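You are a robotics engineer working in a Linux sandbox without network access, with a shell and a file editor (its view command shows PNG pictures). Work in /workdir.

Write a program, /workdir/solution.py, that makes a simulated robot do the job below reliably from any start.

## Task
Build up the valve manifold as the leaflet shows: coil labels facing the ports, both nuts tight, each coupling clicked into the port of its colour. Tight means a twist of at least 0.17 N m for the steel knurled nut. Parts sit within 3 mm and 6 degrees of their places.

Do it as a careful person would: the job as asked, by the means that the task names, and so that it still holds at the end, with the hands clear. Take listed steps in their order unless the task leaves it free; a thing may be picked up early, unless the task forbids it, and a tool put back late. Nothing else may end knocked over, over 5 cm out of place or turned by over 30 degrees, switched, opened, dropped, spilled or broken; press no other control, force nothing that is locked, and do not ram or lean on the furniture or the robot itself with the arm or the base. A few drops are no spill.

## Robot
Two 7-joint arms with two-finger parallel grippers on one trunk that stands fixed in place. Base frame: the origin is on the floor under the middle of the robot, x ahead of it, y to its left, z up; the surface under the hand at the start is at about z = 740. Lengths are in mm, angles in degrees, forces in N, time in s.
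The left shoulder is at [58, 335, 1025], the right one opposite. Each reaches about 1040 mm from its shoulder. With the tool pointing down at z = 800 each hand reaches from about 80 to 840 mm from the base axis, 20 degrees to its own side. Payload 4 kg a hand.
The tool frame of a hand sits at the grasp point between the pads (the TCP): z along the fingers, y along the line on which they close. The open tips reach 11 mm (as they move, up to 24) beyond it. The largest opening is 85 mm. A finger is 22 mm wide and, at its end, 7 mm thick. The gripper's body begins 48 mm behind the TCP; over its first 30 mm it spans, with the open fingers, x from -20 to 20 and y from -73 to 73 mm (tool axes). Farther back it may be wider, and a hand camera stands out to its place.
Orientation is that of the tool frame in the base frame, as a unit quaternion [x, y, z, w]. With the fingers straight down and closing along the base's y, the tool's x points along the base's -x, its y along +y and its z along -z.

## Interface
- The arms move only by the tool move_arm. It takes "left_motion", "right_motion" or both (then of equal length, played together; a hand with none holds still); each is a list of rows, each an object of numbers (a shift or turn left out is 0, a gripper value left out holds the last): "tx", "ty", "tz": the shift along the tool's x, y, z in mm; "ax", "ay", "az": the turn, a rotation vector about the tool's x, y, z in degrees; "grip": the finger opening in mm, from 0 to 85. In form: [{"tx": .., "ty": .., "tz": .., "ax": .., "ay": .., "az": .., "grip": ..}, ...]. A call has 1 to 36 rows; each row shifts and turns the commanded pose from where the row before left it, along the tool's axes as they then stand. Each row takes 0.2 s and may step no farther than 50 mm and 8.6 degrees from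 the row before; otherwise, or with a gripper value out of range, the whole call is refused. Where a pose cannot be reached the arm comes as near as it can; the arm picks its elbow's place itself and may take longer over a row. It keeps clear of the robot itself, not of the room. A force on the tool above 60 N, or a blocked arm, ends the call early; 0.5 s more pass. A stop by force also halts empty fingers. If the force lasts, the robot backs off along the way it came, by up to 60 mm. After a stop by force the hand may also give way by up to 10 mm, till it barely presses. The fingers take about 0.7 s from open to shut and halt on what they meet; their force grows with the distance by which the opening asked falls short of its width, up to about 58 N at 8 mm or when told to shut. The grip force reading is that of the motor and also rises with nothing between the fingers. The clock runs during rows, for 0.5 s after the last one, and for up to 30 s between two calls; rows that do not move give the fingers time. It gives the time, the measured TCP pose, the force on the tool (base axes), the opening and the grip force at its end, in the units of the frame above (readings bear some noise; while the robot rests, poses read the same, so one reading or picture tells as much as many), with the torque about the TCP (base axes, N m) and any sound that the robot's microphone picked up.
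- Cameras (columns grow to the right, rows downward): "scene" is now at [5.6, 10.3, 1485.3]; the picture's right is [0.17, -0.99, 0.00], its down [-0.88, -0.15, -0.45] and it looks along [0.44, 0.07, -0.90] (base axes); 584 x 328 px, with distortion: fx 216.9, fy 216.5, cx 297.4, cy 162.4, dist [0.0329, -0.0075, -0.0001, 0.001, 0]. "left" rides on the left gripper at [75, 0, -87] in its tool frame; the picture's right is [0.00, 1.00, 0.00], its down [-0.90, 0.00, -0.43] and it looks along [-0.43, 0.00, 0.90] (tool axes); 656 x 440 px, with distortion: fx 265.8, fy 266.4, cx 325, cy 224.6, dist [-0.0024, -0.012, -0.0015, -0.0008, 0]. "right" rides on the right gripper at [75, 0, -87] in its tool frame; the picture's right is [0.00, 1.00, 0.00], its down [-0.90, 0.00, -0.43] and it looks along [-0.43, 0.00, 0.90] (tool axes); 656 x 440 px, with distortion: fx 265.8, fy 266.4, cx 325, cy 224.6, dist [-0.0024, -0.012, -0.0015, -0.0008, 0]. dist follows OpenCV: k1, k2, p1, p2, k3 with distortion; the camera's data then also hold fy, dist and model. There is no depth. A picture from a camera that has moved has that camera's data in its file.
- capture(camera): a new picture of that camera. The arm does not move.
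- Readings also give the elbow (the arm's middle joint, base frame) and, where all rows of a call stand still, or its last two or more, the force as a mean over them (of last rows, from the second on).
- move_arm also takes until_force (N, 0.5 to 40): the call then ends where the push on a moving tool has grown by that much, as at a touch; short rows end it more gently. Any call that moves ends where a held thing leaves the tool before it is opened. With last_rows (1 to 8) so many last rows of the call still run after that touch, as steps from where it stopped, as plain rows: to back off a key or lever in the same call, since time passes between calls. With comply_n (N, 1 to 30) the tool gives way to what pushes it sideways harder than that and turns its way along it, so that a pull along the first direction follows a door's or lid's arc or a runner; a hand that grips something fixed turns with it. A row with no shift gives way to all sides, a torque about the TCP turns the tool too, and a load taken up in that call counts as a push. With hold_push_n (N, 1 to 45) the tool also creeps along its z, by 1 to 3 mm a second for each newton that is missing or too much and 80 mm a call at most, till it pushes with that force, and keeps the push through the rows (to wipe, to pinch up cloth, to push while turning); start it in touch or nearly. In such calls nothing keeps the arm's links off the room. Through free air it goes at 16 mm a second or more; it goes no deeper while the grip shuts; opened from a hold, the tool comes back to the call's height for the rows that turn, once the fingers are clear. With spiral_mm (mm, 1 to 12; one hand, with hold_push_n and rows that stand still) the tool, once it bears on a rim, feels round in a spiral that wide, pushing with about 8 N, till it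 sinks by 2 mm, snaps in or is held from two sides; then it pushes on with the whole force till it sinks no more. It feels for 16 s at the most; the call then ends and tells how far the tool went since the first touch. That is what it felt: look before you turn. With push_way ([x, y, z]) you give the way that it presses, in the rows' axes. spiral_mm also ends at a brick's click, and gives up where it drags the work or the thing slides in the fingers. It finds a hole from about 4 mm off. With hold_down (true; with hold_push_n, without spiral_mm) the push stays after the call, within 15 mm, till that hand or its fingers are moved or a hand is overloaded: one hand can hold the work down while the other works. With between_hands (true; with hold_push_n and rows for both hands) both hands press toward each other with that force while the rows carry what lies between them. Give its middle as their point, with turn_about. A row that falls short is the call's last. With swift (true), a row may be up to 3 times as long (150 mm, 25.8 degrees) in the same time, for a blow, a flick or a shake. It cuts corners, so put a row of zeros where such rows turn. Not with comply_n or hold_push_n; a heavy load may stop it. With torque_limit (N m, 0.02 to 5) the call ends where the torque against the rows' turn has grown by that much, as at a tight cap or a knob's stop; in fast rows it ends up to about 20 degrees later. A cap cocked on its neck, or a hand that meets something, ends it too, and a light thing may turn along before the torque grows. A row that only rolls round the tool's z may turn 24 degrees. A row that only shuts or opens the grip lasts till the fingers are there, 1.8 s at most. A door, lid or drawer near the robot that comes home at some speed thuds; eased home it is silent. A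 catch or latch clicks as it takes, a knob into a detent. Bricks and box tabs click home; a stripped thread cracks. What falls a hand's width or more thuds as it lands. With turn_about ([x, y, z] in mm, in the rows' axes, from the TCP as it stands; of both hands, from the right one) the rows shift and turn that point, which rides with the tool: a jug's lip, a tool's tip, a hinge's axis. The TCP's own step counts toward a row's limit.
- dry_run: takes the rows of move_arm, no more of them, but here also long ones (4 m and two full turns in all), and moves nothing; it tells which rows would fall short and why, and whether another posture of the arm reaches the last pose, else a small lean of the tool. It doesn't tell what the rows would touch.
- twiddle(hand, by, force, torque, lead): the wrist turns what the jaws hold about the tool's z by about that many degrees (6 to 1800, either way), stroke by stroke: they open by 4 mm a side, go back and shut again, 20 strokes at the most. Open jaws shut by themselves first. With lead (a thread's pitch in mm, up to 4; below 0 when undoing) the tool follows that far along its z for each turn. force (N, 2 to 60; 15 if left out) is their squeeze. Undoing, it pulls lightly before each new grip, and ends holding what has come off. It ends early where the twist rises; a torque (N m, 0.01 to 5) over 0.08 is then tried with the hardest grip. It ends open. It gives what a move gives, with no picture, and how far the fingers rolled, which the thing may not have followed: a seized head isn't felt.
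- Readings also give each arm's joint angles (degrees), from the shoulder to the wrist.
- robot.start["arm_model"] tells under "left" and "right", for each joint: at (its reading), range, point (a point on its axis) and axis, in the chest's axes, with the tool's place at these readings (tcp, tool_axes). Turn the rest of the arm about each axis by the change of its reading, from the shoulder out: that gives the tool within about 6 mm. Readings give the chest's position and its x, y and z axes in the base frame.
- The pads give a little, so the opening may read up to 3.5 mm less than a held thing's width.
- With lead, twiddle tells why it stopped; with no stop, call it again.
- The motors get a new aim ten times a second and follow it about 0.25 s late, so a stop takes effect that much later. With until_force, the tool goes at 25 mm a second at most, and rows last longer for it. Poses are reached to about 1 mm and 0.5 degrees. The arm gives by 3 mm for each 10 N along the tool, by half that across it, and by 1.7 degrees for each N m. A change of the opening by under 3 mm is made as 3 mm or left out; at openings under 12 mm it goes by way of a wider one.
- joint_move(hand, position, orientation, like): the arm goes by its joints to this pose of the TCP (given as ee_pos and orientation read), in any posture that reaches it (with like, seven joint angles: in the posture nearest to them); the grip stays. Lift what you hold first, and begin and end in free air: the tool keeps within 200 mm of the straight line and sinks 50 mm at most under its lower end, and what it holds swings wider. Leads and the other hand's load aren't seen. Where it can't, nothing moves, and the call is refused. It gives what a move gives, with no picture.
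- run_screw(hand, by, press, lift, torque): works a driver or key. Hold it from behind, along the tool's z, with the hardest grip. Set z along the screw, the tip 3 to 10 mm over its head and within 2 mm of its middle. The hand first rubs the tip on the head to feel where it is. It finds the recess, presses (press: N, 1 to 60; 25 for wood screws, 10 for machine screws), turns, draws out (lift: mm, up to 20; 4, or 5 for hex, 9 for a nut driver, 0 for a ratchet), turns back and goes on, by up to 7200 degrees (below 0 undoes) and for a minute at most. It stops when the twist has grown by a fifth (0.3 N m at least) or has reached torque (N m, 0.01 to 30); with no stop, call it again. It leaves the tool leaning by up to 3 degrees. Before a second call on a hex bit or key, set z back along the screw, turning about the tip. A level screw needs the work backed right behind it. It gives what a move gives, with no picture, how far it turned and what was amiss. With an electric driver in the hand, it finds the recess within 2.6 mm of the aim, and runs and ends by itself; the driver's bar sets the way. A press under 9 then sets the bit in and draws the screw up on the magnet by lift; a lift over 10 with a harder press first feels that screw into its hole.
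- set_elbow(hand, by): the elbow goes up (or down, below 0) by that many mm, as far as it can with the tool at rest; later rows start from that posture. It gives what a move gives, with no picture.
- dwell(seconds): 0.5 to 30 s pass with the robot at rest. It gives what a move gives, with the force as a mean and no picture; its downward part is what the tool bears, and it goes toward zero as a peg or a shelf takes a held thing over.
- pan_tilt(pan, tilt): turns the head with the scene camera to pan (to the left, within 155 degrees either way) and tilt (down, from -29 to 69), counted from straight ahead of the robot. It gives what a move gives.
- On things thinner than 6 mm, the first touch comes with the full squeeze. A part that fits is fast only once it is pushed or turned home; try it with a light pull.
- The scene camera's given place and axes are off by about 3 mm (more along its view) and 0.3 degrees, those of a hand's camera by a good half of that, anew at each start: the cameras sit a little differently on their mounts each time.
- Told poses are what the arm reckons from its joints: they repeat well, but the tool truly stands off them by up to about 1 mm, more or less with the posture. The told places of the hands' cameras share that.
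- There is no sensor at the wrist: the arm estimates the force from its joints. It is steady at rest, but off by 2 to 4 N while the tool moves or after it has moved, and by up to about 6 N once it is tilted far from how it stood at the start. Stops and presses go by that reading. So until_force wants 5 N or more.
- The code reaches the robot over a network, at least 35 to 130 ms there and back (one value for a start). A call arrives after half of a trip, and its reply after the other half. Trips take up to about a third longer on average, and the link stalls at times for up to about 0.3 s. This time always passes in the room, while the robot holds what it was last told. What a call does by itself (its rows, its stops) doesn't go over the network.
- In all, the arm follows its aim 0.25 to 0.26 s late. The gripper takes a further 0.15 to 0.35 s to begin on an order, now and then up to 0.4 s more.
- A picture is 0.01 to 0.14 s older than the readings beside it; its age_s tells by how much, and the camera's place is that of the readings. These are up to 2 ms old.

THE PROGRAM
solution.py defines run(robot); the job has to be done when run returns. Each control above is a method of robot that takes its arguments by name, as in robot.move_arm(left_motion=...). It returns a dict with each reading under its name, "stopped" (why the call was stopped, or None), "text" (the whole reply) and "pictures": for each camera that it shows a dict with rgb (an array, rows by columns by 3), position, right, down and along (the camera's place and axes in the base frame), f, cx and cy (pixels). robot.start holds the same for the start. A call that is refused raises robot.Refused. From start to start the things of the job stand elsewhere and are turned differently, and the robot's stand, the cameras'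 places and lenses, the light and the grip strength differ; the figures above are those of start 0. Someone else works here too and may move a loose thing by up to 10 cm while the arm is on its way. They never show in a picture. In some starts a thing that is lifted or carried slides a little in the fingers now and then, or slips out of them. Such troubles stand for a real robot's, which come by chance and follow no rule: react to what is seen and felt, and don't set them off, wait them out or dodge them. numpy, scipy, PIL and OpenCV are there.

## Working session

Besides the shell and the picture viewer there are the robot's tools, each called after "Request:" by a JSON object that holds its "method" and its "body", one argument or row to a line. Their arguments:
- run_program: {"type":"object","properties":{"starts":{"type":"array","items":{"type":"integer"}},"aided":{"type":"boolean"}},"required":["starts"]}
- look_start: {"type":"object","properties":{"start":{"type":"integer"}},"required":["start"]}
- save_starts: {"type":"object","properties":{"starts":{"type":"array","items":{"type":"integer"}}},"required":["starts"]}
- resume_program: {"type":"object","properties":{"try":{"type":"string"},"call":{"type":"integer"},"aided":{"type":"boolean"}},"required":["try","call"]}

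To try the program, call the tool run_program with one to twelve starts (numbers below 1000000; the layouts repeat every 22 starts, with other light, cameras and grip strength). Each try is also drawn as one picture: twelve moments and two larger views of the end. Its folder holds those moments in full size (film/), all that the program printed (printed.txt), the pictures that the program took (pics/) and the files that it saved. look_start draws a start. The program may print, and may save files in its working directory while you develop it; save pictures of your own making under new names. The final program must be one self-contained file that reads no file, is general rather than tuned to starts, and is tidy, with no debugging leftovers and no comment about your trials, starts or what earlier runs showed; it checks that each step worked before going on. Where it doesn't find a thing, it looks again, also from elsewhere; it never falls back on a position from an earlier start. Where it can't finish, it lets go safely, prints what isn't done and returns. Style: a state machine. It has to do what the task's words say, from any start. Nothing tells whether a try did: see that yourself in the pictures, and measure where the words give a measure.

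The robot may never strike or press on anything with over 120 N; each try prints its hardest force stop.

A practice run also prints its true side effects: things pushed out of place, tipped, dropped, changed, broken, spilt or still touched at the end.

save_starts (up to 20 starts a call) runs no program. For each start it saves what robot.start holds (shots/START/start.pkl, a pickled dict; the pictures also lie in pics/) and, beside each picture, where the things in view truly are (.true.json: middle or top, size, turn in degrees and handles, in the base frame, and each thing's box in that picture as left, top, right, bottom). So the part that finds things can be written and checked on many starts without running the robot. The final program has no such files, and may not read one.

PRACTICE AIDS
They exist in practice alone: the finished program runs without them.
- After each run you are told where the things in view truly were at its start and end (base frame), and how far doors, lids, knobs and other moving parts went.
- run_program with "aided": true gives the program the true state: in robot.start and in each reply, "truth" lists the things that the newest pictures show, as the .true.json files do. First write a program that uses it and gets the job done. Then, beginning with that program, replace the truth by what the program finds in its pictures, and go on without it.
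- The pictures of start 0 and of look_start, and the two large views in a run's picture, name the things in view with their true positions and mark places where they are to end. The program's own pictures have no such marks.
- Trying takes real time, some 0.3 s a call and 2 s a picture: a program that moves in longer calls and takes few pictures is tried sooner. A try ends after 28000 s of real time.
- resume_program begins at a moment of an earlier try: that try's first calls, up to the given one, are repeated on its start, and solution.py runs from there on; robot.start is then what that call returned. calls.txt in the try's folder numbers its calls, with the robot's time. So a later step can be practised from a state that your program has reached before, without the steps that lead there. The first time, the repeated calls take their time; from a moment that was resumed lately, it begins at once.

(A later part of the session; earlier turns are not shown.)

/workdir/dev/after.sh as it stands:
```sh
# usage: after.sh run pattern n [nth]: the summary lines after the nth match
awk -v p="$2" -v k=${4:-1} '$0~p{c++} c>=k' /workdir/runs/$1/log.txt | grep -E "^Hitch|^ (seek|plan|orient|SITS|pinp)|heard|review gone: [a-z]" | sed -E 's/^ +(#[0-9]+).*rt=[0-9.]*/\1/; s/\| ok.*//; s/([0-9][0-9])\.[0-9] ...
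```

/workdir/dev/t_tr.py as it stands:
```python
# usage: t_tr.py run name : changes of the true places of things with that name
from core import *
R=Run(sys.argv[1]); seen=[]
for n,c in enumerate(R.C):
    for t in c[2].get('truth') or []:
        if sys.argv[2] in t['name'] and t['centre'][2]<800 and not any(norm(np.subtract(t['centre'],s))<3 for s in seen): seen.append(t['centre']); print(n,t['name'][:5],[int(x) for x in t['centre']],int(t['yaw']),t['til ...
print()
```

```bash
cd /workdir && bash dev/after.sh 020_start118 "DROP plunger" 45 3; cat dev/x4.py | head -80
```

```text
Hitch: DEV DROP plunger[574,78,888]
 review gone: green[506,53,748]/90:0.19 
 seek 5 3s missing [] doubts | plunger[524,67,745]/90:0.59
 plan 1s plunger[524,67,745]/90:0.59 home=False  left w36 lean 0/0 cost 8.9,2.2 to [360,-255,764]
 orient 4 plunger[524,67,745]/90:0.53 ev 0.39 
 plan 1s plunger[524,67,745]/90:0.53 home=False  left w36 lean 0/0 cost 9.5,2.2 to [360,-255,764]
 pinpoint plunger[525,67,745]/90:0.46 moved [0.0,-0.0,0.0]
 pinpoint plunger[525,67,745]/90:0.45 moved [0.1,0.2,0.0]
 pinpoint plunger[525,67,745]/90:0.42 moved [-0.1,0.1,-0.0]
Hitch: DEV DROP plunger[525,68,824]
 seek 5 3s missing [] doubts | plunger[610,-53,788]/0:0.52
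 plan 3s plunger[610,-53,788]/0:0.52 home=True  right w10 lean 0/0 cost 3.7,5.3 to [617,-114,796]
 pinpoint plunger[612,-55,788]/0:0.46 moved [-0.3,-0.2,0.0]
 pinpoint plunger[612,-55,788]/0:0.33 moved [-0.0,0.1,-0.0]
 pinpoint plunger[613,-56,788]/0:0.37 moved [0.7,-0.4,-0.1]
Hitch: the plunger does not go into its place
 plan 3s plunger[418,16,758]/0:0.23 home=True  right w10 lean 15/15 cost 0.4,5.7 to [615,-108,798]
 pinpoint plunger[414,17,758]/0:0.25 moved [0.0,-0.0,0.0]
 pinpoint plunger[414,17,758]/0:0.16 moved [-0.0,-0.1,-0.0]
 pinpoint plunger[415,17,758]/0:0.15 moved [0.3,-0.2,0.0]
Hitch: the fingers missed the plunger
 seek 5 3s missing [] doubts | plunger[542,65,758]/0:0.68
 plan 3s plunger[542,65,758]/0:0.68 home=True  left w10 lean 15/15 cost 3.8,5.7 to [615,-108,798]
 pinpoint plunger[545,61,758]/0:0.24 moved [0.1,-0.1,-0.0]
 pinpoint plunger[545,61,758]/0:0.20 moved [0.3,-0.1,-0.0]
 pinpoint plunger[545,61,758]/0:0.17 moved [0.0,0.1,0.0]
Hitch: the fingers missed the plunger
 seek 5 3s missing ['plunger'] doubts plunger[424,16,758]/0:0.44 plunger[389,-36,745]/90:0.43 plunger[553,-17,775]/90:0.43 | green[514,43,748]/90:0.49
 seek 4 2s missing [] doubts | plunger[552,-23,775]/90:0.51
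 plan 1s plunger[552,-23,775]/90:0.51 home=False  right w36 lean 0/0 cost 7.6,2.1 to [360,105,764]
 orient 4 plunger[553,-23,775]/90:0.20 ev 0.07 
 orient 4 plunger[554,-22,774]/90:0.28 ev 0.05 
 orient 4 plunger[554,-23,773]/90:0.37 ev 0.24 
 plan 2s green[514,43,748]/90:0.49 home=False  left w16 lean 15/15 cost 0.9,0.4 to [431,113,767]
 orient 4 green[514,43,748]/90:0.60 ev 0.39 
 plan 2s green[514,43,748]/90:0.60 home=False  left w16 lean 15/15 cost 0.6,0.4 to [431,113,767]
 pinpoint green[513,43,748]/90:0.59 moved [0.0,0.1,-0.1]
 pinpoint green[514,43,747]/90:0.67 moved [0.4,-0.1,-0.0]
 pinpoint green[514,43,748]/90:0.68 moved [0.3,0.2,0.1]
 plan 2s nut[672,-166,749]/0:0.72 home=False  right w23 lean 0/0 cost 0.4,0.2 to [360,60,767]
 orient 4 nut[673,-166,748]/0:0.79 ev 1.20 
 plan 2s nut[673,-166,748]/0:0.79 home=False  right w23 lean 0/0 cost 0.4,0.1 to [360,60,767]
 pinpoint nut[673,-165,748]/0:0.72 moved [0.1,0.0,-0.2]
 pinpoint nut[673,-165,748]/0:0.79 moved [-0.0,-0.1,0.0]
 pinpoint nut[673,-165,748]/0:0.82 moved [-0.1,0.0,0.1]

def _wrap(cls,name,after):
    f=getattr(cls,name)
    def g(s,*a,**k):
        before=[x.pose.copy() for x in a if isinstance(x,Body)]; t=_time.process_time()
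        r=f(s,*a,**k); after(s,r,a,before,_time.process_time()-t); return r
    g.__name__=name; setattr(cls,name,g)
def _f(v): return str(np.round(v,1).tolist()).replace(' ','')
def _t(t): return f'{t.kind.name}{_f(t.middle)}/{angle(t.pose[:3,2],Z):.0f}:{t.match:.2f}'
_wrap(Bench,'seek',lambda s,r,a,b,t:print(' seek',len(a[0]),f'{t:.0f}s','missing',[k.name for k in s.missing()],'doubts',*map(_t,r[:3]),'| last',*map(_t,s.things[-2:])))
_wrap(Bench,'review',lambda s,r,a,b,t:print(' review gone:',*map(_t,r),'| ok:',*[f'{x.kind.name[:4]}:{x.match:.2f}' for x in s.things if not x.fitted and norm(x.middle[:2]-np.mean(a[1],0))<150]))
_wrap(Bench,'pinpoint',lambda s,r,a,b,t:print(' pinpoint',_t(a[0]),'moved',_f(a[0].middle-apply(b[0],a[0].shape.middle))))
_wrap(Bench,'orient',lambda s,r,a,b,t:print(' orient',len(a[1]),_t(a[0]),f'ev {a[0].evidence:.2f}','FLIP'*int(a[0].pose[:3,2]@b[0][:3,2]<0)))
_wrap(Bench,'as_seen',lambda s,r,a,b,t:print(' as_seen',_f(r[:3,3]),_f(r[:3,3]-a[0][:3,3])))
_wrap(Job,'sits',lambda s,r,a,b,t:print(' SITS',r[0],len(a[1]),a[0].kind.name,f'{r[1].match:.2f}',_f((inverse(a[0].place)@r[1].pose)[:3,3]),_f(rotvec(inverse(a[0].place)@r[1].pose))))
_wrap(Planner,'next_transfer',lambda s,T,a,b,t:print(' plan',f'{t:.0f}s',T and f"{_t(T.thing)} home={T.home} {'SKEW'*T.pick.grasp.skewed} {T.pick.arm.name} w{T.pick.grasp.width:.0f} lean {angle(T.pick.tool[:3,2],-Z):.0f}/{angle(T.put.tool[:3,2],-Z):.0f} cost {T.pick.cost:.1f},{T.put.cost:.1f} to {_f(T.put.tool[:3,3])}"))
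_wrap(Arm,'lower',lambda s,r,a,b,t:print(f' lower short {r:.1f} lat',_f((s.pose-a[0])[:2,3])))
_REAL={'n':0}
def _states():
    import inspect
    for name,f in list(vars(Job).items()):
        if inspect.isfunction(f) and len(inspect.signature(f).parameters)==1 and name not in('run','holds_part','resume','look_about','back_off','list_tasks','next_task'):
            def mk(f,name):
                def g(s):
                    sl=s.task and s.slot
                    print('==',name,s.task.verb if s.task else '',sl.kind.name if sl else '')
                    _pickle.dump(dict(n=_REAL['r'].n,state=name,things=[(t.kind.name,t.pose,t.fitted) for t in s.bench.things],block=[b.pose for b in s.bench.manifold],leaflet=[b.pose for b in s.bench.leaflet],cams={a.name:a.camera.pose for a in s.arms},load=s.load and s.load.pose,
                        thing=s.transfer and (s.transfer.thing.kind.name,s.transfer.thing.pose),home=s.transfer and s.transfer.home,arm=s.transfer and s.transfer.pick.arm.name,slot=sl and sl.place,ports=s.bench.ports,done=[t.done for t in s.tasks],proud=[t.proud for t in s.slots],aims={a.name:a.aim for a in s.arms}),_REAL['f']); _REAL['f'].flush()
                    if sl and sl.kind.name==DEV_STOP and name=='choose': return None
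                    if DEV_SKIP_NUTS and name in('run_down','tighten'): return s.next_task
                    if DEV_DROP and name=='carry' and _REAL['rng'].random()<DEV_DROP and s.task.hitches<2: _REAL['drop']=_REAL['rng'].random()
                    try: return f(s)
                    finally: _REAL['drop']=None
                return g
            setattr(Job,name,mk(f,name))
    glide=Arm.glide
    def dglide(s,poses,**k):
        j=_REAL['job']
        if _REAL.get('drop') is None or s is not j.transfer.pick.arm: return glide(s,poses,**k)
        glide(s,poses[:1+int(_REAL['drop']*len(poses))],**k); s.grip(s.opening+12); s.grip(0); raise Hitch('DEV DROP '+j.transfer.thing.kind.name+_f(s.pose[:3,3]))
    Arm.glide=dglide
_states()
def _restore(job,st):
    B=job.bench; K={k.name:k for k in KINDS}; M=np.array(st['block'][0])
    B.manifold=[Body(sh,np.array(p)) for sh,p in zip((BLOCK,STUD,STUD),st['block'])]; B.leaflet=[Body(LEAFLET,np.array(p)) for p in st['leaflet']]; B.height=M[2,3]-30; B.wall=M[1,3]+700; B.ports=st['ports']; B.area=M[:2,3]+(-380,-520),M[:2,3]+(260,540)
    for k,p,f in st['things']: t=Thing(K[k],np.array(p)); t.fitted=f; B.things.append(t)
    for a in job.arms: a.camera.pose=np.array(st['cams'][a.name]); a.aim=np.array(st['aims'][a.name])
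    job.pilot.mark_lanes(); job.list_tasks()
    for t,d in zip(job.tasks,st['done']): t.done=d
    for sl,p in zip(job.slots,st['proud']): sl.proud=p; sl.thing=next((t for t in B.things if t.fitted and t.kind is sl.kind and norm((t.pose-sl.seat)[:2,3])<8),None)
def run(robot):
    r=_REAL['r']=Logged(robot); _REAL['f']=open('states.pkl','wb'); job=_REAL['job']=Job(r); _REAL['rng']=np.random.default_rng()
    if DEV_RESUME: _restore(job,DEV_RESUME)
    try: job.run()
    except Exception:
        import traceback; print(traceback.format_exc()); _b.print(traceback.format_exc()[-400:])
    _b.print('tasks left',sum(not t.done for t in job.tasks),'hitches',sum(t.hitches for t in job.tasks))
```

```bash
cd /workdir && python3 dev/t_tr.py 020_start118 plunger | cut -c1-200 | tail -30
```

```text
0 valve [434, 35, 758] 26 0; 0 valve [622, 320, 758] 79 0; 5 valve [767, 57, 758] -144 0; 74 valve [616, -6, 797] 94 0; 75 valve [617, -5, 793] 94 0; 76 valve [617, -6, 774] 94 0; 91 valve [458, 48, 7
```

```bash
cd /workdir
python3 dev/t_tr.py 020_start118 plunger | tr ';' '\n' | awk '$1>195' | tr '\n' ';' | cut -c1-1500; echo; cat dev/at.py; bash dev/after.sh 020_start116 "DROP core tube" 30 1
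```

```text
 197 valve [523, 73, 745] 98 90; 198 valve [524, 66, 745] 98 90; 227 valve [558, 65, 748] 78 79; 253 valve [619, -121, 783] 9 1; 256 valve [618, -121, 788] 9 1; 265 valve [616, -118, 783] 8 3; 266 valve [616, -118, 788] 8 3; 267 valve [619, -118, 783] 8 3; 273 valve [617, -115, 774] 8 4; 274 valve [617, -116, 780] 8 4; 275 valve [618, -119, 776] 7 20; 277 valve [615, -112, 783] 7 20; 278 valve [615, -112, 788] 7 20; 279 valve [618, -112, 783] 7 22; 280 valve [618, -111, 788] 7 21; 292 valve [422, 13, 758] 52 19; 294 valve [412, 19, 747] 59 82; 474 valve [414, 22, 745] 61 90; 478 valve [436, 31, 753] 120 90; 479 valve [437, 30, 748] 120 90; 480 valve [436, 30, 745] 120 90; 499 valve [618, -114, 795] 55 2;

# usage: at.py "run:fromcall:x,y,z:halfsize" ... -> view/a.png, the two nearest clear views of each point
from core import *
cols=[]
for a in sys.argv[1:]:
    run,n,p,h=a.split(':'); R=Run(run); p=np.array(eval(p),float); V=[R.view(c) for c in R.caps if c>=int(n)][:12] if 0 else [R.view(c) for c in [c for c in R.caps if c>=int(n)][:12]]
    ims=[]
    for v in (best_views(V,p,(),2)*2)[:2]:
        c=v.project(p); r=int(float(h)*v.scale(p)); im=cv2.getRectSubPix(v.rgb[...,::-1].copy(),(2*r,2*r),(float(c.real),float(c.imag))); ims.append(cv2.resize(im,(320,320),interpolation=cv2.INTER_CUBIC))
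    cols.append(np.vstack(ims))
cv2.imwrite('view/a.png',np.hstack(cols))
Hitch: DEV DROP core tube[520,-44,864]
 seek 5 1s missing [] doubts | core tube[551,-4.3,779]/95:0.59
 plan 4s core tube[551,-4.3,779]/95:0.59 home=False  left w12 lean 5/5 cost 2.1,1.3 to [366,138,774]
 orient 4 core tube[552,-3.5,778]/95:0.66 ev 0.33 
 plan 3s core tube[552,-3.5,778]/95:0.66 home=False  left w12 lean 5/5 cost 2.4,1.3 to [366,138,774]
 pinpoint core tube[552,-3.7,778]/95:0.72 moved [-0.0,-0.0,-0.1]
 pinpoint core tube[552,-3.8,778]/95:0.69 moved [0.2,-0.1,-0.1]
 pinpoint core tube[553,-3.7,777]/95:0.60 moved [0.3,0.1,-0.2]
Hitch: the fingers missed the core tube
 seek 5 1s missing [] doubts | core tube[551,-4.2,779]/95:0.64
 plan 3s core tube[551,-4.2,779]/95:0.64 home=False  left w12 lean 5/5 cost 2.1,1.3 to [366,138,774]
 orient 4 core tube[552,-3.6,778]/95:0.67 ev 0.38 
 plan 3s core tube[552,-3.6,778]/95:0.67 home=False  left w12 lean 5/5 cost 2.3,1.3 to [366,138,774]
 pinpoint core tube[552,-3.6,778]/95:0.69 moved [0.0,-0.0,-0.0]
 pinpoint core tube[552,-3.8,778]/95:0.70 moved [0.1,-0.1,-0.1]
 pinpoint core tube[552,-3.8,777]/95:0.62 moved [0.0,-0.1,-0.2]
Hitch: the fingers missed the core tube
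 seek 5 1s missing [] doubts | core tube[550,-4.3,779]/95:0.63
 plan 1s core tube[550,-4.3,779]/95:0.63 home=False  left w15 lean 10/10 cost 6.2,0.4 to [361,137,766]
 orient 4 core tube[551,-3.5,778]/95:0.65 ev 0.36 
 plan 3s core tube[551,-3.5,778]/95:0.65 home=False  left w12 lean 5/5 cost 2.3,1.3 to [366,138,774]
 pinpoint core tube[552,-3.9,778]/95:0.69 moved [-0.1,-0.0,-0.0]
 pinpoint core tube[552,-3.9,778]/95:0.68 moved [0.6,0.0,-0.1]
 pinpoint core tube[553,-3.8,778]/95:0.65 moved [0.3,0.0,-0.1]
Hitch: the fingers missed the core tube
 review gone: green[665,-45,747]/90:0.35 
 seek 5 1s missing ['green'] doubts green[662,-44,747]/90:0.51 | core tube[551,-4.2,779]/95:0.64
 seek 4 0s missing [] doubts | green[663,-44,747]/90:0.58
 plan 1s core tube[551,-4.2,779]/95:0.64 home=False  left w15 lean 10/10 cost 6.2,0.4 to [361,137,766]
 orient 4 core tube[551,-3.5,778]/95:0.64 ev 0.40 
```

```bash
cd /workdir && cat src/60_plan.py
```

```text
# ---------------------------------------------------------------- choosing grasps

HOVER = 60.0                        # how far above a grasp the hand arrives and leaves


@dataclass(eq=False)
class Grasp:
    hold: np.ndarray                # the tool's pose in the part's frame
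    width: float
    cost: float = 0.0
    skewed: bool = False            # the pads meet the part at a slant, so it may tip in them
    play: float = 8.0               # the least by which the fingers open wider than the part

    @cached_property
    def tips(self):
        return self.hold @ shift(z=tip_reach(self.width))


@dataclass(eq=False)
class Reach:
    """A way for an arm to have a part in its grasp at some place."""
    cost: float
    arm: Arm
    grasp: Grasp
    tool: np.ndarray
    joints: np.ndarray
    opening: float


@dataclass(eq=False)
class Transfer:
    cost: float
    thing: Thing
    pick: Reach
    put: Reach
    home: bool                      # to its place on the manifold, or else to a free spot on the bench


def cheapest(options):
    return min(filter(None, options), key=lambda option: option.cost, default=None)


def is_handy(grasp, pose):
    """Whether a part in this pose is gripped level, by a hand that leans no more than the pose allows."""
    axes = (pose @ grasp.hold)[2]
    if grasp.skewed:
        return pose[2, 2] > 0.9
    return abs(axes[1]) < 0.1 and -axes[2] > np.cos(np.radians(62 if abs(pose[2, 2]) > 0.9 else 50))


def suits(grasp, kind, pose):
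    return any(is_handy(grasp, pose @ turn(spin * Z)) for spin in kind.spins)


def grasp_from_above(tip_height, width):
    return Grasp(shift(z=tip_height + tip_reach(width)) @ DOWN, width)


NUT_GRASP = grasp_from_above(6, 23.2)
BARB_GRASP = grasp_from_above(35.5, 7.7)


def level_grasp(kind, closing, approach, width, point, shy):
    """The grasp at a point of a part, as deep as the surfaces that it will rest on allow; None if the pads barely bear on it.

    A shy grasp keeps the camera off them as well, even where that is on the lower side."""
    tips = shift(*point)
    tips[:3, :3] = np.c_[np.cross(closing, approach), closing, approach]
    camera = [CAMERA_CORNER - tip_reach(width) * Z]
    floors = [(np.eye(4), (PAD_CORNERS, kind.finger_floor)), *product(kind.rests, [(PAD_CORNERS, 1)] + [(camera, 10)] * shy)]
    depths = [(apply(rest @ tips, corners)[:, 2].min() - floor) / -(rest @ tips)[2, 2]
              for rest, (corners, floor) in floors if is_handy(Grasp(tips, width), rest)]
    tips = tips @ shift(z=min(depths + [10]))
    x, _, z = apply(inverse(tips), between(*grid([point[0]], [0], kind.grip_span), 0.5)).T
    bearing = 0.5 * (np.minimum(PAD_HALF_WIDTH - np.abs(x), -z) > (3 if closing[2] else 1.5)).sum()
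    if not depths or bearing < 3:
        return None
    return Grasp(tips @ shift(z=-tip_reach(width)), width, max(0, 6 - bearing) + shy)


@lru_cache(maxsize=None)
def grasps(kind):
    """All ways to hold a part."""
    found = []
    choices = (False, True), enumerate(kind.widths), kind.grip_offsets, (1, -1), ROUND
    for shy, (rank, (axis, width)), offset, side, pitch in product(*choices):
        approach = apply(turn(pitch * axis), X if axis[2] else -Z)
        grasp = cheapest(level_grasp(kind, side * axis, approach, width, (offset, 0, height), shy)
                         for height in ([width / 2] if axis[2] else kind.grip_heights))
        twins = np.array([turn(spin * Z) @ grasp.hold for spin in kind.spins if grasp])
        if grasp and not any(np.abs(twins - other.hold).max((1, 2)).min() < 0.01 for other in found):
            grasp.cost += 2 * rank + (offset / 25) ** 2
            found.append(grasp)
            if rank == pitch == 0:
                found += [skewed_grasp(kind, grasp, sign * skew) for skew in kind.skews for sign in (-1, 1)]
    return found


def skewed_grasp(kind, grasp, skew):
    """A grasp from above, with the hand leaning along the line on which the fingers close."""
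    slant, top = np.sin(np.radians(abs(skew))), 2 * kind.shape.extent[2]
    height = max(top / 2, 1 + slant * ((grasp.width + grasp.play) / 2 + 7))
    width = grasp.width * np.sqrt(1 - slant ** 2) + 2 * slant * (top - height)
    hold = shift(z=height - grasp.hold[2, 3]) @ grasp.hold @ turn(skew * X) @ shift(z=-tip_reach(width))
    return Grasp(hold, width, grasp.cost + 2 + abs(skew) / 8, True)


def girth(shape, tips, half_width):
    """How wide a shape is between the pads, within so far of their middle line."""
    points = grid(np.linspace(-half_width, half_width, 7), np.arange(0, 30, 0.25), np.arange(-24, -2, 1.5))
    return 2 * points[shape.distance(apply(tips, points)) < 0.4, 1].max(initial=0)


def pinches(thing):
    """Grasps off the middle, with the fingers barely open, by which a thing can be fetched out of a tight spot."""
    kind, up = thing.kind, thing.pose[2, :3]
    for grasp in grasps(kind):
        stances = [turn(spin * Z) @ grasp.tips for spin in kind.spins if is_handy(grasp, thing.pose @ turn(spin * Z))]
        if stances and not grasp.skewed:
            stance = min(stances, key=lambda tips: tips[:3, 2] @ up)
            for side, rise in product(np.linspace(-0.9, 0.9, 9), (0, 8)):
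                tips = shift(*side * kind.shape.reach * np.cross(stance[:3, 1], up) + rise * up) @ stance
                inner, width = girth(kind.shape, tips, 5), girth(kind.shape, tips, PAD_HALF_WIDTH + 1)
                if inner > max(5, width - 1.5):
                    yield Grasp(tips @ shift(z=-tip_reach(width)), width, grasp.cost + 4 * side ** 2 + rise / 8, play=4)


class Planner:
    """Finds how to bring a part to its place: at once, by way of a free spot, or after clearing a neighbour away."""

    DETOUR = 4.0                    # the cost of putting a part down on the way
    AMPLE = 16.0                    # room for the hand beyond which more is no better

    def __init__(self, arms, bench):
        self.arms, self.bench = arms, bench
        self.failures = []          # (arm, grasp) with which something went wrong; others are tried first

    def room(self, tool, opening, obstacles):
        """How far the hand stays from each obstacle, and its housing from the bench."""
        hand = Body(gripper_shape(round(opening)), tool)
        housing = apply(tool, hand.shape.skin[hand.shape.skin[:, 2] < -60])[:, 2].min() - self.bench.height - 8
        return np.array([min(housing, self.AMPLE)] + [hand.clearance([body], self.AMPLE) for body in obstacles])

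    def reach(self, arm, grasp, kind, pose, obstacles, like=None):
        """The arm's best way to this grasp of a part at the pose, or None; like is a posture to keep near."""
        options, best, floor = [], None, Body(kind.shape, pose).lowest
        for spun in (pose @ turn(spin * Z) for spin in kind.spins):
            if not is_handy(grasp, spun) or apply(spun @ grasp.tips, PAD_CORNERS)[:, 2].min() < floor:
                continue
            tool = spun @ grasp.hold
            strain, joints = arm.kinematics.posture(tool)
            if strain < MOST_STRAIN:
                strain = max(strain, arm.kinematics.posture(shift(z=HOVER) @ tool)[0])
            if strain < MOST_STRAIN:
                change = norm(joints - (arm.joints if like is None else like))
                cost = strain + change / 500 + (angle(tool[:3, 2], -Z) / 27) ** 2 + grasp.cost
                options.append((cost + self.failures.count((arm, grasp)), tool, joints))
        for cost, tool, joints in sorted(options, key=lambda option: option[0]):
            if best and cost > best.cost - 0.1:
                break
            room = self.room(tool, grasp.width + grasp.play, obstacles)
            if room.min() > (grasp.play - 2) / 4 and arm.kinematics.raised(joints, tool, HOVER) is not None:
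                opening = grasp.width + grasp.play + (0 if grasp.skewed else max(0, room.min() - 4))
                crowding = 8 * ((1 - room / self.AMPLE) ** 3).sum()
                best = cheapest([best, Reach(cost + crowding, arm, grasp, tool, joints, opening)])
        return best

    def reaches(self, choice, kind, pose, obstacles):
        """The arms' ways to each grasp of the choice, the best first."""
        found = (self.reach(arm, grasp, kind, pose, obstacles) for arm, grasp in product(self.arms, choice))
        return sorted(filter(None, found), key=lambda reach: reach.cost)

    def picks(self, thing):
        setting = thing.kind, thing.pose, self.bench.obstacles(but=thing)
        return self.reaches(grasps(thing.kind), *setting) or self.reaches(pinches(thing), *setting)

    def transfer(self, thing, pick, pose, home):
        put = self.reach(pick.arm, pick.grasp, thing.kind, pose, self.bench.obstacles(but=thing), pick.joints)
        return put and Transfer(pick.cost + put.cost + self.DETOUR * (not home), thing, pick, put, home)

    def free_spots(self, obstacles, count=5):
        """Places on the bench with room round them, near both arms and off the way in to the ports."""
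        spots = grid(np.arange(max(360, self.bench.area[0][0] + 100), 640, 15), np.arange(-450, 260, 15), [self.bench.height])
        room = np.min([body.distance(spots + 3 * Z) - 60 * (body.shape is BLOCK) for body in obstacles], 0)
        far = np.max([norm((spots - arm.kinematics.shoulder)[:, :2], axis=1) for arm in self.arms], 0)
        merit = np.minimum(room, 90) - np.clip(0.3 * (far - 560), 0, 45)
        for _ in range(count):
            spot = spots[merit.argmax()]
            merit[norm(spots - spot, axis=1) < 70] = -np.inf
            yield spot

    def stopovers(self, thing, picks, rest):
        """Ways to put a thing down on a free spot, each with the pose in which it will rest."""
        kind, obstacles = thing.kind, self.bench.obstacles(but=thing)
        picks = [pick for pick in picks if suits(pick.grasp, kind, rest)][:3]
        for spot, spin in product(self.free_spots(obstacles), range(0, kind.period(rest), 30)):
            pose = shift(*spot) @ turn(spin * Z) @ rest
            if picks and Thing(kind, pose).clearance(obstacles, 20) >= 20:
                leg = cheapest(self.transfer(thing, pick, pose, False) for pick in picks)
                if leg:
                    yield leg, pose

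    def relay(self, thing, picks, puts):
        """The best first leg of a way by a free spot, from where the thing can be fitted or else be turned further upright."""
        kind, obstacles, best = thing.kind, self.bench.obstacles(but=thing), None
        for rank, rest in enumerate(kind.rests):
            sequels = [(put.cost, put.arm, put.grasp, put.joints) for put in puts if suits(put.grasp, kind, rest)][:3]
            sequels += [(30 * rank, arm, grasp, None) for arm, grasp in product(self.arms, grasps(kind))
                        if any(suits(grasp, kind, better) for better in kind.rests[:rank]) and suits(grasp, kind, rest)]
            for (leg, pose), (cost, arm, grasp, like) in product(self.stopovers(thing, picks, rest), sequels):
                cost += leg.cost + rank * self.DETOUR
                if not best or cost < best.cost:
                    pick = self.reach(arm, grasp, kind, pose, obstacles, like)
                    best = cheapest([best, pick and replace(leg, cost=cost + pick.cost)])
        return best

    def set_aside(self, thing, picks=None):
        """A way to put a thing on a free spot, resting as it did."""
        rest = thing.kind.rests[thing.kind.rank(thing.pose)]
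        return cheapest(leg for leg, _ in self.stopovers(thing, picks or self.picks(thing), rest))

    def hemmed_in(self, part, loose, taken):
        """The loose things that will be hard to get at once this part is on the manifold."""
        fixed = [body for body in self.bench.obstacles() if body not in loose]
        for thing in loose:
            if thing is not taken and thing.clearance([part], 90) < 90:
                now, then = (min((reach.cost for reach in self.reaches(grasps(thing.kind), thing.kind, thing.pose, bodies)),
                                 default=np.inf) for bodies in (fixed, fixed + [part]))
                if then > max(now + 1.5, self.DETOUR):
                    yield thing

    def way_home(self, things, place):
        """The best first move toward the place, of any of these like things."""
        kind, picks = things[0].kind, {thing: self.picks(thing) for thing in things}
        true_grasps = [grasp for grasp in grasps(kind) if not grasp.skewed]
        puts = self.reaches(true_grasps, kind, place, [body for body in self.bench.obstacles() if body not in things])
        best = cheapest(self.transfer(thing, pick, place, True) for thing in things for pick in picks[thing]
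                        if any((put.arm, put.grasp) == (pick.arm, pick.grasp) for put in puts))
        if puts and (not best or best.cost > puts[0].cost + self.DETOUR + 1):
            best = cheapest([best] + [self.relay(thing, picks[thing], puts) for thing in things])
        return best

    def next_transfer(self, kind, place):
        """What to move next so that a part of this kind gets to the place, or None. What has fallen on the block goes first."""
        loose, part = self.bench.loose(), Thing(kind, place)
        strays = [thing for thing in loose if thing.lowest > self.bench.height + BLOCK_HEIGHT - 3]
        things = [thing for thing in strays or loose if thing.kind is kind]
        best = self.way_home(things, place) if things else cheapest(map(self.set_aside, strays))
        if best:
            first = self.hemmed_in(part, loose, best.thing) if best.home else ()
        else:
            nearness = {thing: thing.clearance([other for other in things + strays + [part] if other is not thing], 70)
                        for thing in loose if things or strays}
            first = sorted((thing for thing in nearness if nearness[thing] < 70), key=nearness.get)
        return next(filter(None, map(self.set_aside, first)), best)
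```

```bash
cd /workdir && cat src/30_parts.py; grep -B3 "fingers missed the core" runs/020_start116/log.txt | grep "^ *#" | cut -c1-200 | head -8
```

```text
# ---------------------------------------------------------------- the things on the bench
# A part's frame has its origin in the middle of its foot and z up, as the part is fitted.
# The manifold's frame has its origin on top of the block, in the middle seat, and x from the ports to the seats.

BLOCK_HEIGHT = 30.0
STATIONS = (54.0, 0.0, -54.0)       # y of the seats and ports
PORT_X = -44.0
STUDS = (98.0, -98.0)
THREAD_PITCH = 1.0
PORT_COLOURS = ("green", "red", "blue")
ROUND = tuple(range(0, 360, 15))
UPRIGHT = 0 * Y


@dataclass(eq=False)
class Kind:
    name: str
    shape: Shape
    colour: str
    count: int
    spins: tuple                    # turns about z that leave it the same
    tumbles: tuple = (UPRIGHT,)     # rotation vectors of the ways it can rest, from the usual one to the most awkward
    widths: tuple = ()              # (axis, width) across which it can be gripped
    grip_heights: tuple = ()        # where it is gripped, the best place first
    grip_span: tuple = ()           # the heights between which the pads can bear on it
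    grip_offsets: tuple = (0,)      # along x
    skews: tuple = ()               # sideways leans of the hand with which it can still be fetched from afar
    finger_floor: float = 0.0       # the fingers stay above this height of the upright part
    lead_in: float = 0.0            # how far above its place it first meets the assembly
    drop_in: float = 5.5            # how far above its place it can be let go
    looseness: tuple = (0, 0, 0)    # how far it can turn about x, y and z while it stands there
    plainness: float = 1.0          # how well its outline shows; polished steel mirrors the bench
    marks: tuple = ()               # (colour, points) that tell which way round it is

    @cached_property
    def rests(self):
        """Its poses at rest on the plane z = 0, over the origin."""
        poses = [turn(tumble) @ shift(z=-self.shape.middle[2]) for tumble in self.tumbles]
        return [shift(z=-apply(pose, self.shape.skin)[:, 2].min()) @ pose for pose in poses]

    def rank(self, pose):
        """Which of the ways to rest a pose is."""
        return np.argmin([min(norm((rest @ turn(spin * Z) - pose)[2, :3]) for spin in self.spins) for rest in self.rests])

    def period(self, pose):
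        """The least turn about the vertical that leaves it the same in this pose."""
        return 360 // len(self.spins) if abs(pose[2, 2]) > 0.9 else 360


def block_shape():
    shape = Shape(2.5).post(3, (-BLOCK_HEIGHT, 0), at=(-22, 0), half=(43, 112), rims=(1,))
    for y in STATIONS:
        shape.circle(11.85, 0, (PORT_X, y)).circle(6.6, 0, (PORT_X, y)).circle(12.4, 0, (0, y))
    return shape.block((-53, 9), (-141, 141), (-BLOCK_HEIGHT, -25)).block((-29, -15), (-135, 135), (-25, -20))


def coil_shape():
    shape = Shape().post(4.4, (0, 36), half=(11.6, 13.6), bevel=0.3).circle(7.75, 36).circle(7.75, 0, facing=-1)
    shape.polygon(np.array([(-11.2, -18, 5.6), (11.2, -18, 5.6), (11.2, -18, 30.4), (-11.2, -18, 30.4)]), -Y)     # the label
    return shape.post(1, (8, 28), at=(0, 19), half=(9, 2)).block((-8, 8), (22, 31), (15, 21))


def bar_shape():
    shape = Shape(2.5).post(5, (0, 12), half=(105, 8), bevel=0.3)
    for x in STATIONS:
        shape.circle(8.6, 12, (x, 0))
    for x in STUDS:
        shape.circle(4.1, 12, (x, 0))
    return shape


def leaflet_shape():
    """The leaflet on its stand, from the middle of its lower edge; it leans back along x."""
    shape = Shape(6.0).prism(*[[(0, y, 0), (148, y, 264), (195, y, 0)] for y in (-210, 210)])
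    slope = unit(np.array([148, 0, 262]))
    for inset in (0, 8):            # the sheet's edge and the printed frame
        shape.polygon([2 * Z + (150 + up * (150 - inset)) * slope + side * (210 - inset) * Y
                       for up, side in ((-1, -1), (-1, 1), (1, 1), (1, -1))], Z - 2 * X)
    return shape


def plunger_shape():
    return Shape(1.5).post(4, (0, 2.5), rims=()).post(4.9, (2.5, 36), bevel=0.4, rims=(-1,)).circle(4.1, 36)


def tube_shape():
    return Shape().post(10.9, (0, 5), bevel=0.3).post(7.3, (5, 50), bevel=0.6, rims=(1,))


def nut_shape():
    return Shape().post(7, (0, 5.5), rims=(-1,)).post(11.7, (5.5, 17), bevel=0.3).circle(3, 17).circle(3, 0, facing=-1)


def coupling_shape():
    shape = Shape(1.5).post(4, (0.5, 12), bevel=0.4, rims=(-1,)).post(8, (12, 33.3), bevel=0.3)
    return shape.post(2.8, (33.3, 38.7), rims=()).post(3.4, (38.7, 41.7), rims=(-1,)).post(2.8, (41.7, 44.8), rims=(1,))


BLOCK = block_shape()
STUD = Shape(2.5).post(5.4, (0, 34.5)).post(3, (34.5, 58), bevel=0.3, rims=(1,))
LEAFLET = leaflet_shape()
HOLDER_POCKETS = grid((-48, 0, 48), (-22, 22), (5,))

HOLDER = Kind("parts holder", Shape(3.0).post(6, (0, 18), half=(66, 34), bevel=0.3), "slate", 1, (0, 180))
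PLUNGER = Kind("plunger", plunger_shape(), "steel", 3, ROUND, tumbles=(UPRIGHT, 90 * Y),
               widths=((Y, 10), (Z, 36)), grip_heights=(20,), grip_span=(3, 35), finger_floor=16, lead_in=14,
               plainness=0.6, marks=(("black", grid([0], (-1.5, 0, 1.5), [1])),))
TUBE = Kind("core tube", tube_shape(), "brass", 3, ROUND, tumbles=(UPRIGHT, 94.6 * Y, 180 * Y),
            widths=((Y, 14.7),), grip_heights=(31, 35), grip_span=(6, 49), finger_floor=23, lead_in=27)
COIL = Kind("coil", coil_shape(), "black", 3, (0,), tumbles=(UPRIGHT, 90 * X, 90 * Y, -90 * Y, 180 * Y),
            widths=((X, 32), (Z, 36)), grip_heights=(18, 26, 32), grip_span=(0, 36), finger_floor=22, lead_in=45,
            looseness=(0, 0, 28), skews=(8, 15, 22), marks=(("brass", grid((-6, 0, 6), (25, 28), [18])),))
BAR = Kind("clamp bar", bar_shape(), "red", 1, (0, 180),
           widths=((Y, 26),), grip_heights=(6, 10, 14), grip_span=(0, 12), finger_floor=2, lead_in=22,
           grip_offsets=(0, -20, 20, -40, 40), skews=(6, 12))
NUT = Kind("nut", nut_shape(), "steel", 2, ROUND, tumbles=(UPRIGHT, 90 * Y, 180 * Y),
           widths=((Y, 23.2),), grip_heights=(10, 13, 15, 7, 4), grip_span=(5.5, 17), finger_floor=2.5, lead_in=4,
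           drop_in=2)
COUPLINGS = [Kind(f"{colour} coupling", coupling_shape(), colour, 1, ROUND, tumbles=(90 * Y,),
                  widths=((Y, 16), (Z, 45)), grip_heights=(20, 24), grip_span=(12, 33), finger_floor=13, lead_in=3.5,
                  drop_in=2.8, looseness=(12, 12, 0)) for colour in PORT_COLOURS]
KINDS = (HOLDER, BAR, COIL, TUBE, *COUPLINGS, NUT, PLUNGER)         # the plainest to see first


class Thing(Body):
    def __init__(self, kind, pose):
        super().__init__(kind.shape, pose)
        self.kind = kind
        self.match = 0.0            # how well it agreed with the pictures
        self.fitted = False
        self.sure = kind is BAR or (kind is not NUT and pose[2, 2] > 0.9)
        self.evidence = float(self.sure)        # for its lying this way round rather than end for end

    def end_for_end(self):
        axis = self.pose[:3, 1] if self.kind is COIL or abs(self.pose[2, 2]) > 0.9 else Z
        return Thing(self.kind, shift(*self.middle) @ turn(180 * axis) @ shift(*-self.middle) @ self.pose)

    def play(self, sideways, upward, spin):
        """Its freedom while it rests on something."""
        return Play([self], shift(*self.middle), (sideways, sideways, upward, 0, 0, spin * (self.kind.period(self.pose) > 20)))


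   #263 t=488.4  l {1} p=[560.6,-3.5,802.4] yaw=-176.2 tilt=4.9 F=[0.7,-1.0,2.1] T=[0.37,0.0,0.16] o=14.5 g=44.1 j=[34,56,4,63,-7,65,-32] rt=1.2
   #295 t=552.5  l {1} p=[560.4,-3.4,802.4] yaw=-177.1 tilt=4.6 F=[2.4,-0.2,1.9] T=[-0.04,0.17,-0.06] o=14.5 g=43.7 j=[34,55,5,64,-7,65,-31] rt=1.1
   #326 t=613.9  l {1} p=[560.7,-3.4,802.9] yaw=-177.2 tilt=4.6 F=[0.7,-1.0,1.8] T=[0.52,-0.01,0.09] o=14.5 g=44.3 j=[35,55,5,64,-8,65,-31] rt=1.2
   #365 t=683.2  l {1} p=[559.4,-3.5,802.6] yaw=2.5 tilt=4.5 F=[1.2,-1.8,-0.7] T=[0.53,0.07,0.09] o=14.5 g=44.3 j=[18,60,-34,63,28,68,128] rt=0.9
   #396 t=739.8  l {1} p=[558.9,-3.6,802.4] yaw=2.1 tilt=4.5 F=[2.3,-0.9,1.0] T=[0.42,0.2,0.17] o=14.5 g=45.0 j=[19,60,-32,63,27,68,129] rt=1.0
   #428 t=797.3  l {1} p=[559.0,-3.7,802.7] yaw=2.0 tilt=4.6 F=[2.4,-2.0,0.1] T=[0.37,0.14,0.04] o=14.5 g=43.8 j=[19,59,-31,63,25,68,130] rt=3.7
```

```bash
cd /workdir && grep -E "^Hitch" runs/020_start111/log.txt | uniq -c; bash dev/after.sh 020_start111 "the coil is not where" 28 1 | grep -v "pinpoint coil"; python3 dev/t_tr.py 020_start111 green | cut -c1-600;  python3 dev/t_tr.py 020_start111 "red" | cut -c1-600
```

```text
      1 Hitch: DEV DROP plunger[629.0,94.6,846.3]
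      1 Hitch: DEV DROP coil[727.5,-135.6,854.5]
      1 Hitch: DEV DROP coil[675.8,-258.4,860.3]
      1 Hitch: the coil is not where it was
      1 Hitch: the fingers missed the green coupling
      1 Hitch: no green coupling is found within reach
      1 Hitch: the fingers missed the green coupling
      1 Hitch: no green coupling is found within reach
      1 Hitch: DEV DROP red coupling[526.1,-136.0,855.4]
      1 Hitch: DEV DROP red coupling[538.3,-96.1,859.2]
      1 Hitch: the fingers missed the red coupling
      1 Hitch: no red coupling is found within reach
      1 Hitch: the fingers missed the red coupling
      1 Hitch: no red coupling is found within reach
      1 Hitch: the fingers missed the red coupling
      1 Hitch: no red coupling is found within reach
      1 Hitch: the fingers missed the red coupling
      1 Hitch: no red coupling is found within reach
      1 Hitch: the fingers missed the red coupling
Hitch: the coil is not where it was
 seek 5 4s missing [] doubts | coil[432,-63,756]/90:0.94
 plan 1s coil[432,-63,756]/90:0.94 home=False  left w36 lean 45/45 cost 6.1,11 to [365,-20,769]
 orient 4 coil[432,-64,756]/90:0.76 ev 0.48 FLIP
 plan 1s coil[432,-64,756]/90:0.76 home=False  left w36 lean 45/45 cost 7.1,12 to [380,215,769]
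 plan 1s coil[375,224,764]/90:0.95 home=False  left w32 lean 45/45 cost 3.1,3.2 to [372,-22,786]
 plan 1s coil[367,-26,758]/0:0.97 home=True  right w32 lean 15/15 cost 0.6,4.3 to [624,-163,817]
 SITS True 1 coil 0.69 [0.6,0.1,-0.0] [-0.4,0.2,-0.2]
 plan 1s clamp bar[671,-18,746]/0:0.82 home=True  left w26 lean 15/15 cost 6.5,4.4 to [616,-85,833]
 pinpoint clamp bar[671,-18,746]/0:0.87 moved [-0.0,0.0,0.0]
 pinpoint clamp bar[671,-18,746]/0:0.84 moved [0.0,-0.2,0.2]
 pinpoint clamp bar[671,-18,746]/0:0.85 moved [0.0,0.0,-0.0]
 SITS True 1 clamp bar 0.92 [-0.4,0.5,0.0] [-0.2,0.0,0.3]
 plan 3s nut[646,-454,748]/0:0.76 home=True  right w23 lean 0/0 cost 0.1,0.8 to [616,-11,850]
 orient 4 nut[645,-454,749]/0:0.79 ev 0.88 
 plan 3s nut[645,-454,749]/0:0.79 home=True  right w23 lean 0/0 cost 0.0,0.8 to [616,-11,850]
 pinpoint nut[645,-454,749]/0:0.66 moved [-0.0,-0.0,-0.1]
 pinpoint nut[645,-454,748]/0:0.76 moved [0.2,0.2,-0.4]
 pinpoint nut[645,-454,748]/0:0.76 moved [-0.1,0.2,-0.3]
0 green [531, -16, 748] -115 90; 516 green [528, -14, 748] 154 90; 711 green [525, -13, 748] 153 90; 899 green [360, -120, 758] 120 90; 900 green [360, -120, 753] 120 90; 901 green [360, -121, 748] 120 90; 917 green [574, -164, 797] 124 0; 918 green [574, -164, 787] 124 1; 938 green [574, -164, 781] 124 2; 
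0 red c [672, -18, 746] 82 0; 0 red o [454, -212, 748] 5 90; 967 red o [525, -163, 751] 76 109; 968 red o [510, -238, 748] -104 90; 1001 red o [420, -16, 757] -60 90; 1002 red o [419, -15, 752] -59 90; 1003 red o [419, -15, 748] -60 90; 1018 red o [579, -77, 778] 148 90; 1047 red o [583, -78, 778] 148 90; 
```

```bash
cd /workdir && grep -B3 -E "fingers missed the (red|green)" runs/020_start111/log.txt | grep "^ *#" | cut -c1-140 | head -5; grep -E "^ plan" runs/020_start111/log.txt | grep -E "green|red" | cut -c1-150 | head -12; bash dev/after.sh 020_start111 "fingers missed the green" 8 1; python3 dev/at.py 020_start111:1018:579,-77,778:60 020_start111:800:525,-13,748:50 020_start114:330:830,-416,760:70; grep -n -B2 "DROP coil" runs/020_start114/log.txt | cut -c1-100
```

```text
   #514 t=907.0  l {1} p=[525.0,-33.7,777.6] yaw=63.9 tilt=15.2 F=[0.2,-0.4,3.9] T=[-0.14,0.09,-0.01] o=0.0 g=40.4 j=[46,57,2,68,15,61,63] r
   #710 t=1230.7  l {1} p=[520.5,-31.7,777.7] yaw=63.1 tilt=14.9 F=[-0.7,-1.5,2.3] T=[-0.05,-0.14,0.0] o=0.0 g=40.8 j=[41,57,-10,69,25,62,57
   #1046 t=1783.3  r {1} p=[570.3,-92.5,807.8] yaw=-121.7 tilt=15.0 F=[-1.6,-0.8,6.5] T=[-0.23,-0.22,0.07] o=0.0 g=40.7 j=[29,43,15,95,-34,3
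   #1236 t=2089.7  l {1} p=[573.7,-94.6,807.7] yaw=58.6 tilt=15.0 F=[0.7,-0.2,4.2] T=[-0.24,0.11,0.06] o=0.0 g=35.0 j=[49,65,8,42,7,76,75] r
   #1431 t=2383.6  l {1} p=[571.7,-92.1,808.0] yaw=59.0 tilt=14.8 F=[0.9,-0.8,1.6] T=[-0.21,0.11,0.12] o=0.0 g=41.2 j=[46,65,-1,43,16,77,71]
 plan 4s green coupling[530.2,-15.2,747.9]/90:0.47 home=False  left w4 lean 15/15 cost 3.9,2.2 to [411.0,-0.5,775.2]
 plan 4s green coupling[531.5,-16.1,748.4]/90:0.67 home=False  left w4 lean 15/15 cost 4.9,2.2 to [411.0,-0.5,775.2]
 plan 6s green coupling[528.0,-13.7,747.9]/90:0.55 home=False  left w6 lean 30/30 cost 4.4,2.6 to [377.7,-30.0,775.5]
 plan 6s green coupling[528.3,-14.6,748.2]/90:0.68 home=False  left w4 lean 15/15 cost 3.8,2.2 to [411.0,-0.5,775.2]
 plan 2s green coupling[526.0,-12.7,747.9]/90:0.60 home=False  right w45 lean 0/0 cost 7.0,2.1 to [419.9,-0.1,765.4]
 plan 2s green coupling[525.9,-13.1,748.1]/90:0.68 home=False  left w45 lean 0/0 cost 7.4,2.1 to [359.9,-120.1,765.4]
 plan 2s green coupling[360.8,-120.1,747.9]/90:0.42 home=True  left w16 lean 45/45 cost 3.1,3.5 to [554.8,-163.9,804.7]
 plan 2s red coupling[454.0,-211.5,747.9]/90:0.61 home=True  left w16 lean 45/45 cost 3.3,3.6 to [554.8,-109.9,804.7]
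 plan 2s red coupling[453.9,-211.7,748.3]/90:0.66 home=True  left w16 lean 45/45 cost 3.3,3.6 to [554.8,-109.9,804.7]
 plan 2s red coupling[509.9,-238.7,747.9]/90:0.63 home=False  right w16 lean 0/0 cost 0.2,0.1 to [417.7,-16.3,765.2]
 plan 2s red coupling[509.8,-238.6,748.4]/90:0.68 home=False  right w16 lean 0/0 cost 0.3,0.1 to [417.7,-16.3,765.2]
 plan 2s red coupling[419.1,-13.5,747.9]/90:0.64 home=True  left w16 lean 45/45 cost 3.1,3.6 to [555.0,-109.9,804.4]
Hitch: the fingers missed the green
 seek 5 0s missing ['green'] doubts | nut[616,-207,832]/0:0.74
 seek 35 2s missing ['green'] doubts | nut[616,-207,832]/0:0.74
 plan 0s None
Hitch: no green is found within reach
 seek 35 2s missing [] doubts | green[528,-13,747]/90:0.55
 plan 6s green[528,-13,747]/90:0.55 home=False  left w6 lean 30/30 cost 4.4,2.6 to [377,-30,775]
 orient 4 green[528,-14,748]/90:0.68 ev 0.54 FLIP
607-   #345 t=604.0  r {1} p=[748.6,-421.3,840.0] yaw=-105.2 tilt=8.0 F=[1.1,-1.5,0.4] T=[0.15,0.08,
608-   #346 t=605.5  r {1} p=[748.6,-421.3,839.8] yaw=-105.2 tilt=8.0 F=[1.0,-1.4,0.5] T=[0.14,0.07,
609:Hitch: DEV DROP coil[748.6,-421.3,839.8]
```

View /workdir/view/a.png

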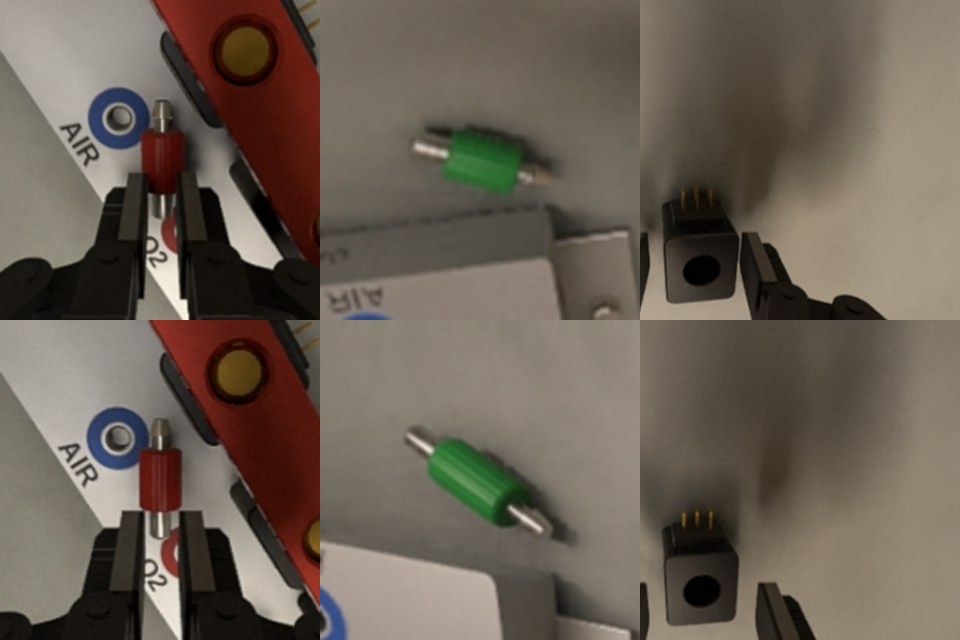

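```bash
cd /workdir; python3 dev/at.py 020_start114:348:830,-416,760:70 020_start118:228:558,65,748:50 020_start118:228:610,-53,788:50; bash dev/after.sh 020_start114 "DROP coil" 8 1; python3 dev/t_tr.py 020_start114 coil | tr ';' '\n' | tail -4; cat dev/t_plan.py; cat dev/sub.py
```

```text
Hitch: DEV DROP coil[748,-421,839]
 seek 5 3s missing ['coil'] doubts coil[822,-426,757]/0:0.36 coil[834,-420,757]/180:0.35 coil[830,-415,755]/90:0.34 | coil[624,-209,787]/0:0.68
 seek 4 2s missing ['coil'] doubts coil[838,-402,755]/90:0.37 coil[838,-402,755]/90:0.37 coil[818,-423,757]/180:0.34 | coil[624,-209,787]/0:0.68
 seek 4 2s missing ['coil'] doubts coil[837,-403,755]/90:0.37 coil[837,-412,755]/90:0.36 coil[834,-410,757]/180:0.35 | coil[624,-209,787]/0:0.68
 seek 4 2s missing ['coil'] doubts coil[827,-414,757]/0:0.34 coil[831,-410,755]/90:0.31 coil[831,-410,755]/90:0.31 | coil[624,-209,787]/0:0.68
 seek 4 2s missing ['coil'] doubts coil[837,-413,755]/90:0.35 coil[837,-413,755]/90:0.34 coil[831,-416,757]/0:0.31 | coil[624,-209,787]/0:0.68
 seek 4 2s missing ['coil'] doubts coil[825,-419,764]/90:0.36 coil[837,-405,755]/90:0.34 coil[830,-408,755]/90:0.33 | coil[624,-209,787]/0:0.68
 seek 35 5s missing ['coil'] doubts coil[825,-420,764]/90:0.35 coil[830,-417,757]/0:0.35 coil[830,-417,757]/180:0.35 | coil[624,-209,787]/0:0.68
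 314 black [624, -157, 788] -90 0
 331 black [624, -210, 788] -90 1
 345 black [830, -416, 760] 133 131
 
from core import *
exec(open('dev/fake.py').read())
SL=[(PLUNGER,shift(0,y,-14)) for y in STATIONS]+[(TUBE,shift(0,y,-5)) for y in STATIONS]+[(COIL,shift(0,y,0)@turn(-90*Z)) for y in STATIONS]+[(BAR,shift(0,0,36)@turn(90*Z))]+[(NUT,shift(0,y,54)) for y in STUDS]+[(k,shift(PORT_X,y,-6.5)) for k,y in zip(COUPLINGS,(-54,0,54))]
print({k.name:len(grasps(k)) for k in KINDS})
FIX={(2,'blue coupling'):1,(3,'red coupling'):1,(11,'plunger'):1,(18,'plunger'):1}
for run,V,B,th in cached(eval(sys.argv[1]) if len(sys.argv)>1 else RUNS):
    B.things=th; M=B.manifold[0].pose; B.area=M[:2, 3] + (-380, -520), M[:2, 3] + (260, 540)
    for t in th:
        if (run,t.kind.name) in FIX and t.pose[2,2]<.5:
            c=[Thing(t.kind,shift(*t.middle)@turn(a*Z)@shift(*-t.middle)@t.pose) for a in (90,-90)]; B.things=[x for x in th if x is not t]
            for x in c: B.settle(x,V)
            t.pose=max(c,key=lambda x:x.match).pose; B.things=th
    L=Link(Fake(run)); arms=[Arm(L,'left'),Arm(L,'right')]; Pilot(arms,B); P=Planner(arms,B); loose=[t for t in th if t.kind is not HOLDER]; t0=time.time(); o=[]
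    for kind,seat in SL:
        for _ in range(6):
            T=P.next_transfer(kind,M@seat)
            if not T: o.append('FAIL '+kind.name); break
            o.append(f"{T.thing.kind.name[:3]}{'' if T.home else '>'}{'S'*T.pick.grasp.skewed}:{T.pick.arm.name[0]}{angle(T.pick.tool[:3,2],-Z):.0f}/{angle(T.put.tool[:3,2],-Z):.0f}({T.pick.cost:.1f},{T.put.cost:.1f})".replace('0/0',''))
            T.thing.pose=T.put.tool@inverse(T.put.grasp.hold)
            if T.home: T.thing.fitted=True; break
    print(run,round(time.time()-t0),*o)
def sub(f,a,b):
    f='/workdir/src/'+f+'.py' if '/' not in f else f
    s=open(f).read(); assert s.count(a)==1,(f,a,s.count(a)); open(f,'w').write(s.replace(a,b))
```

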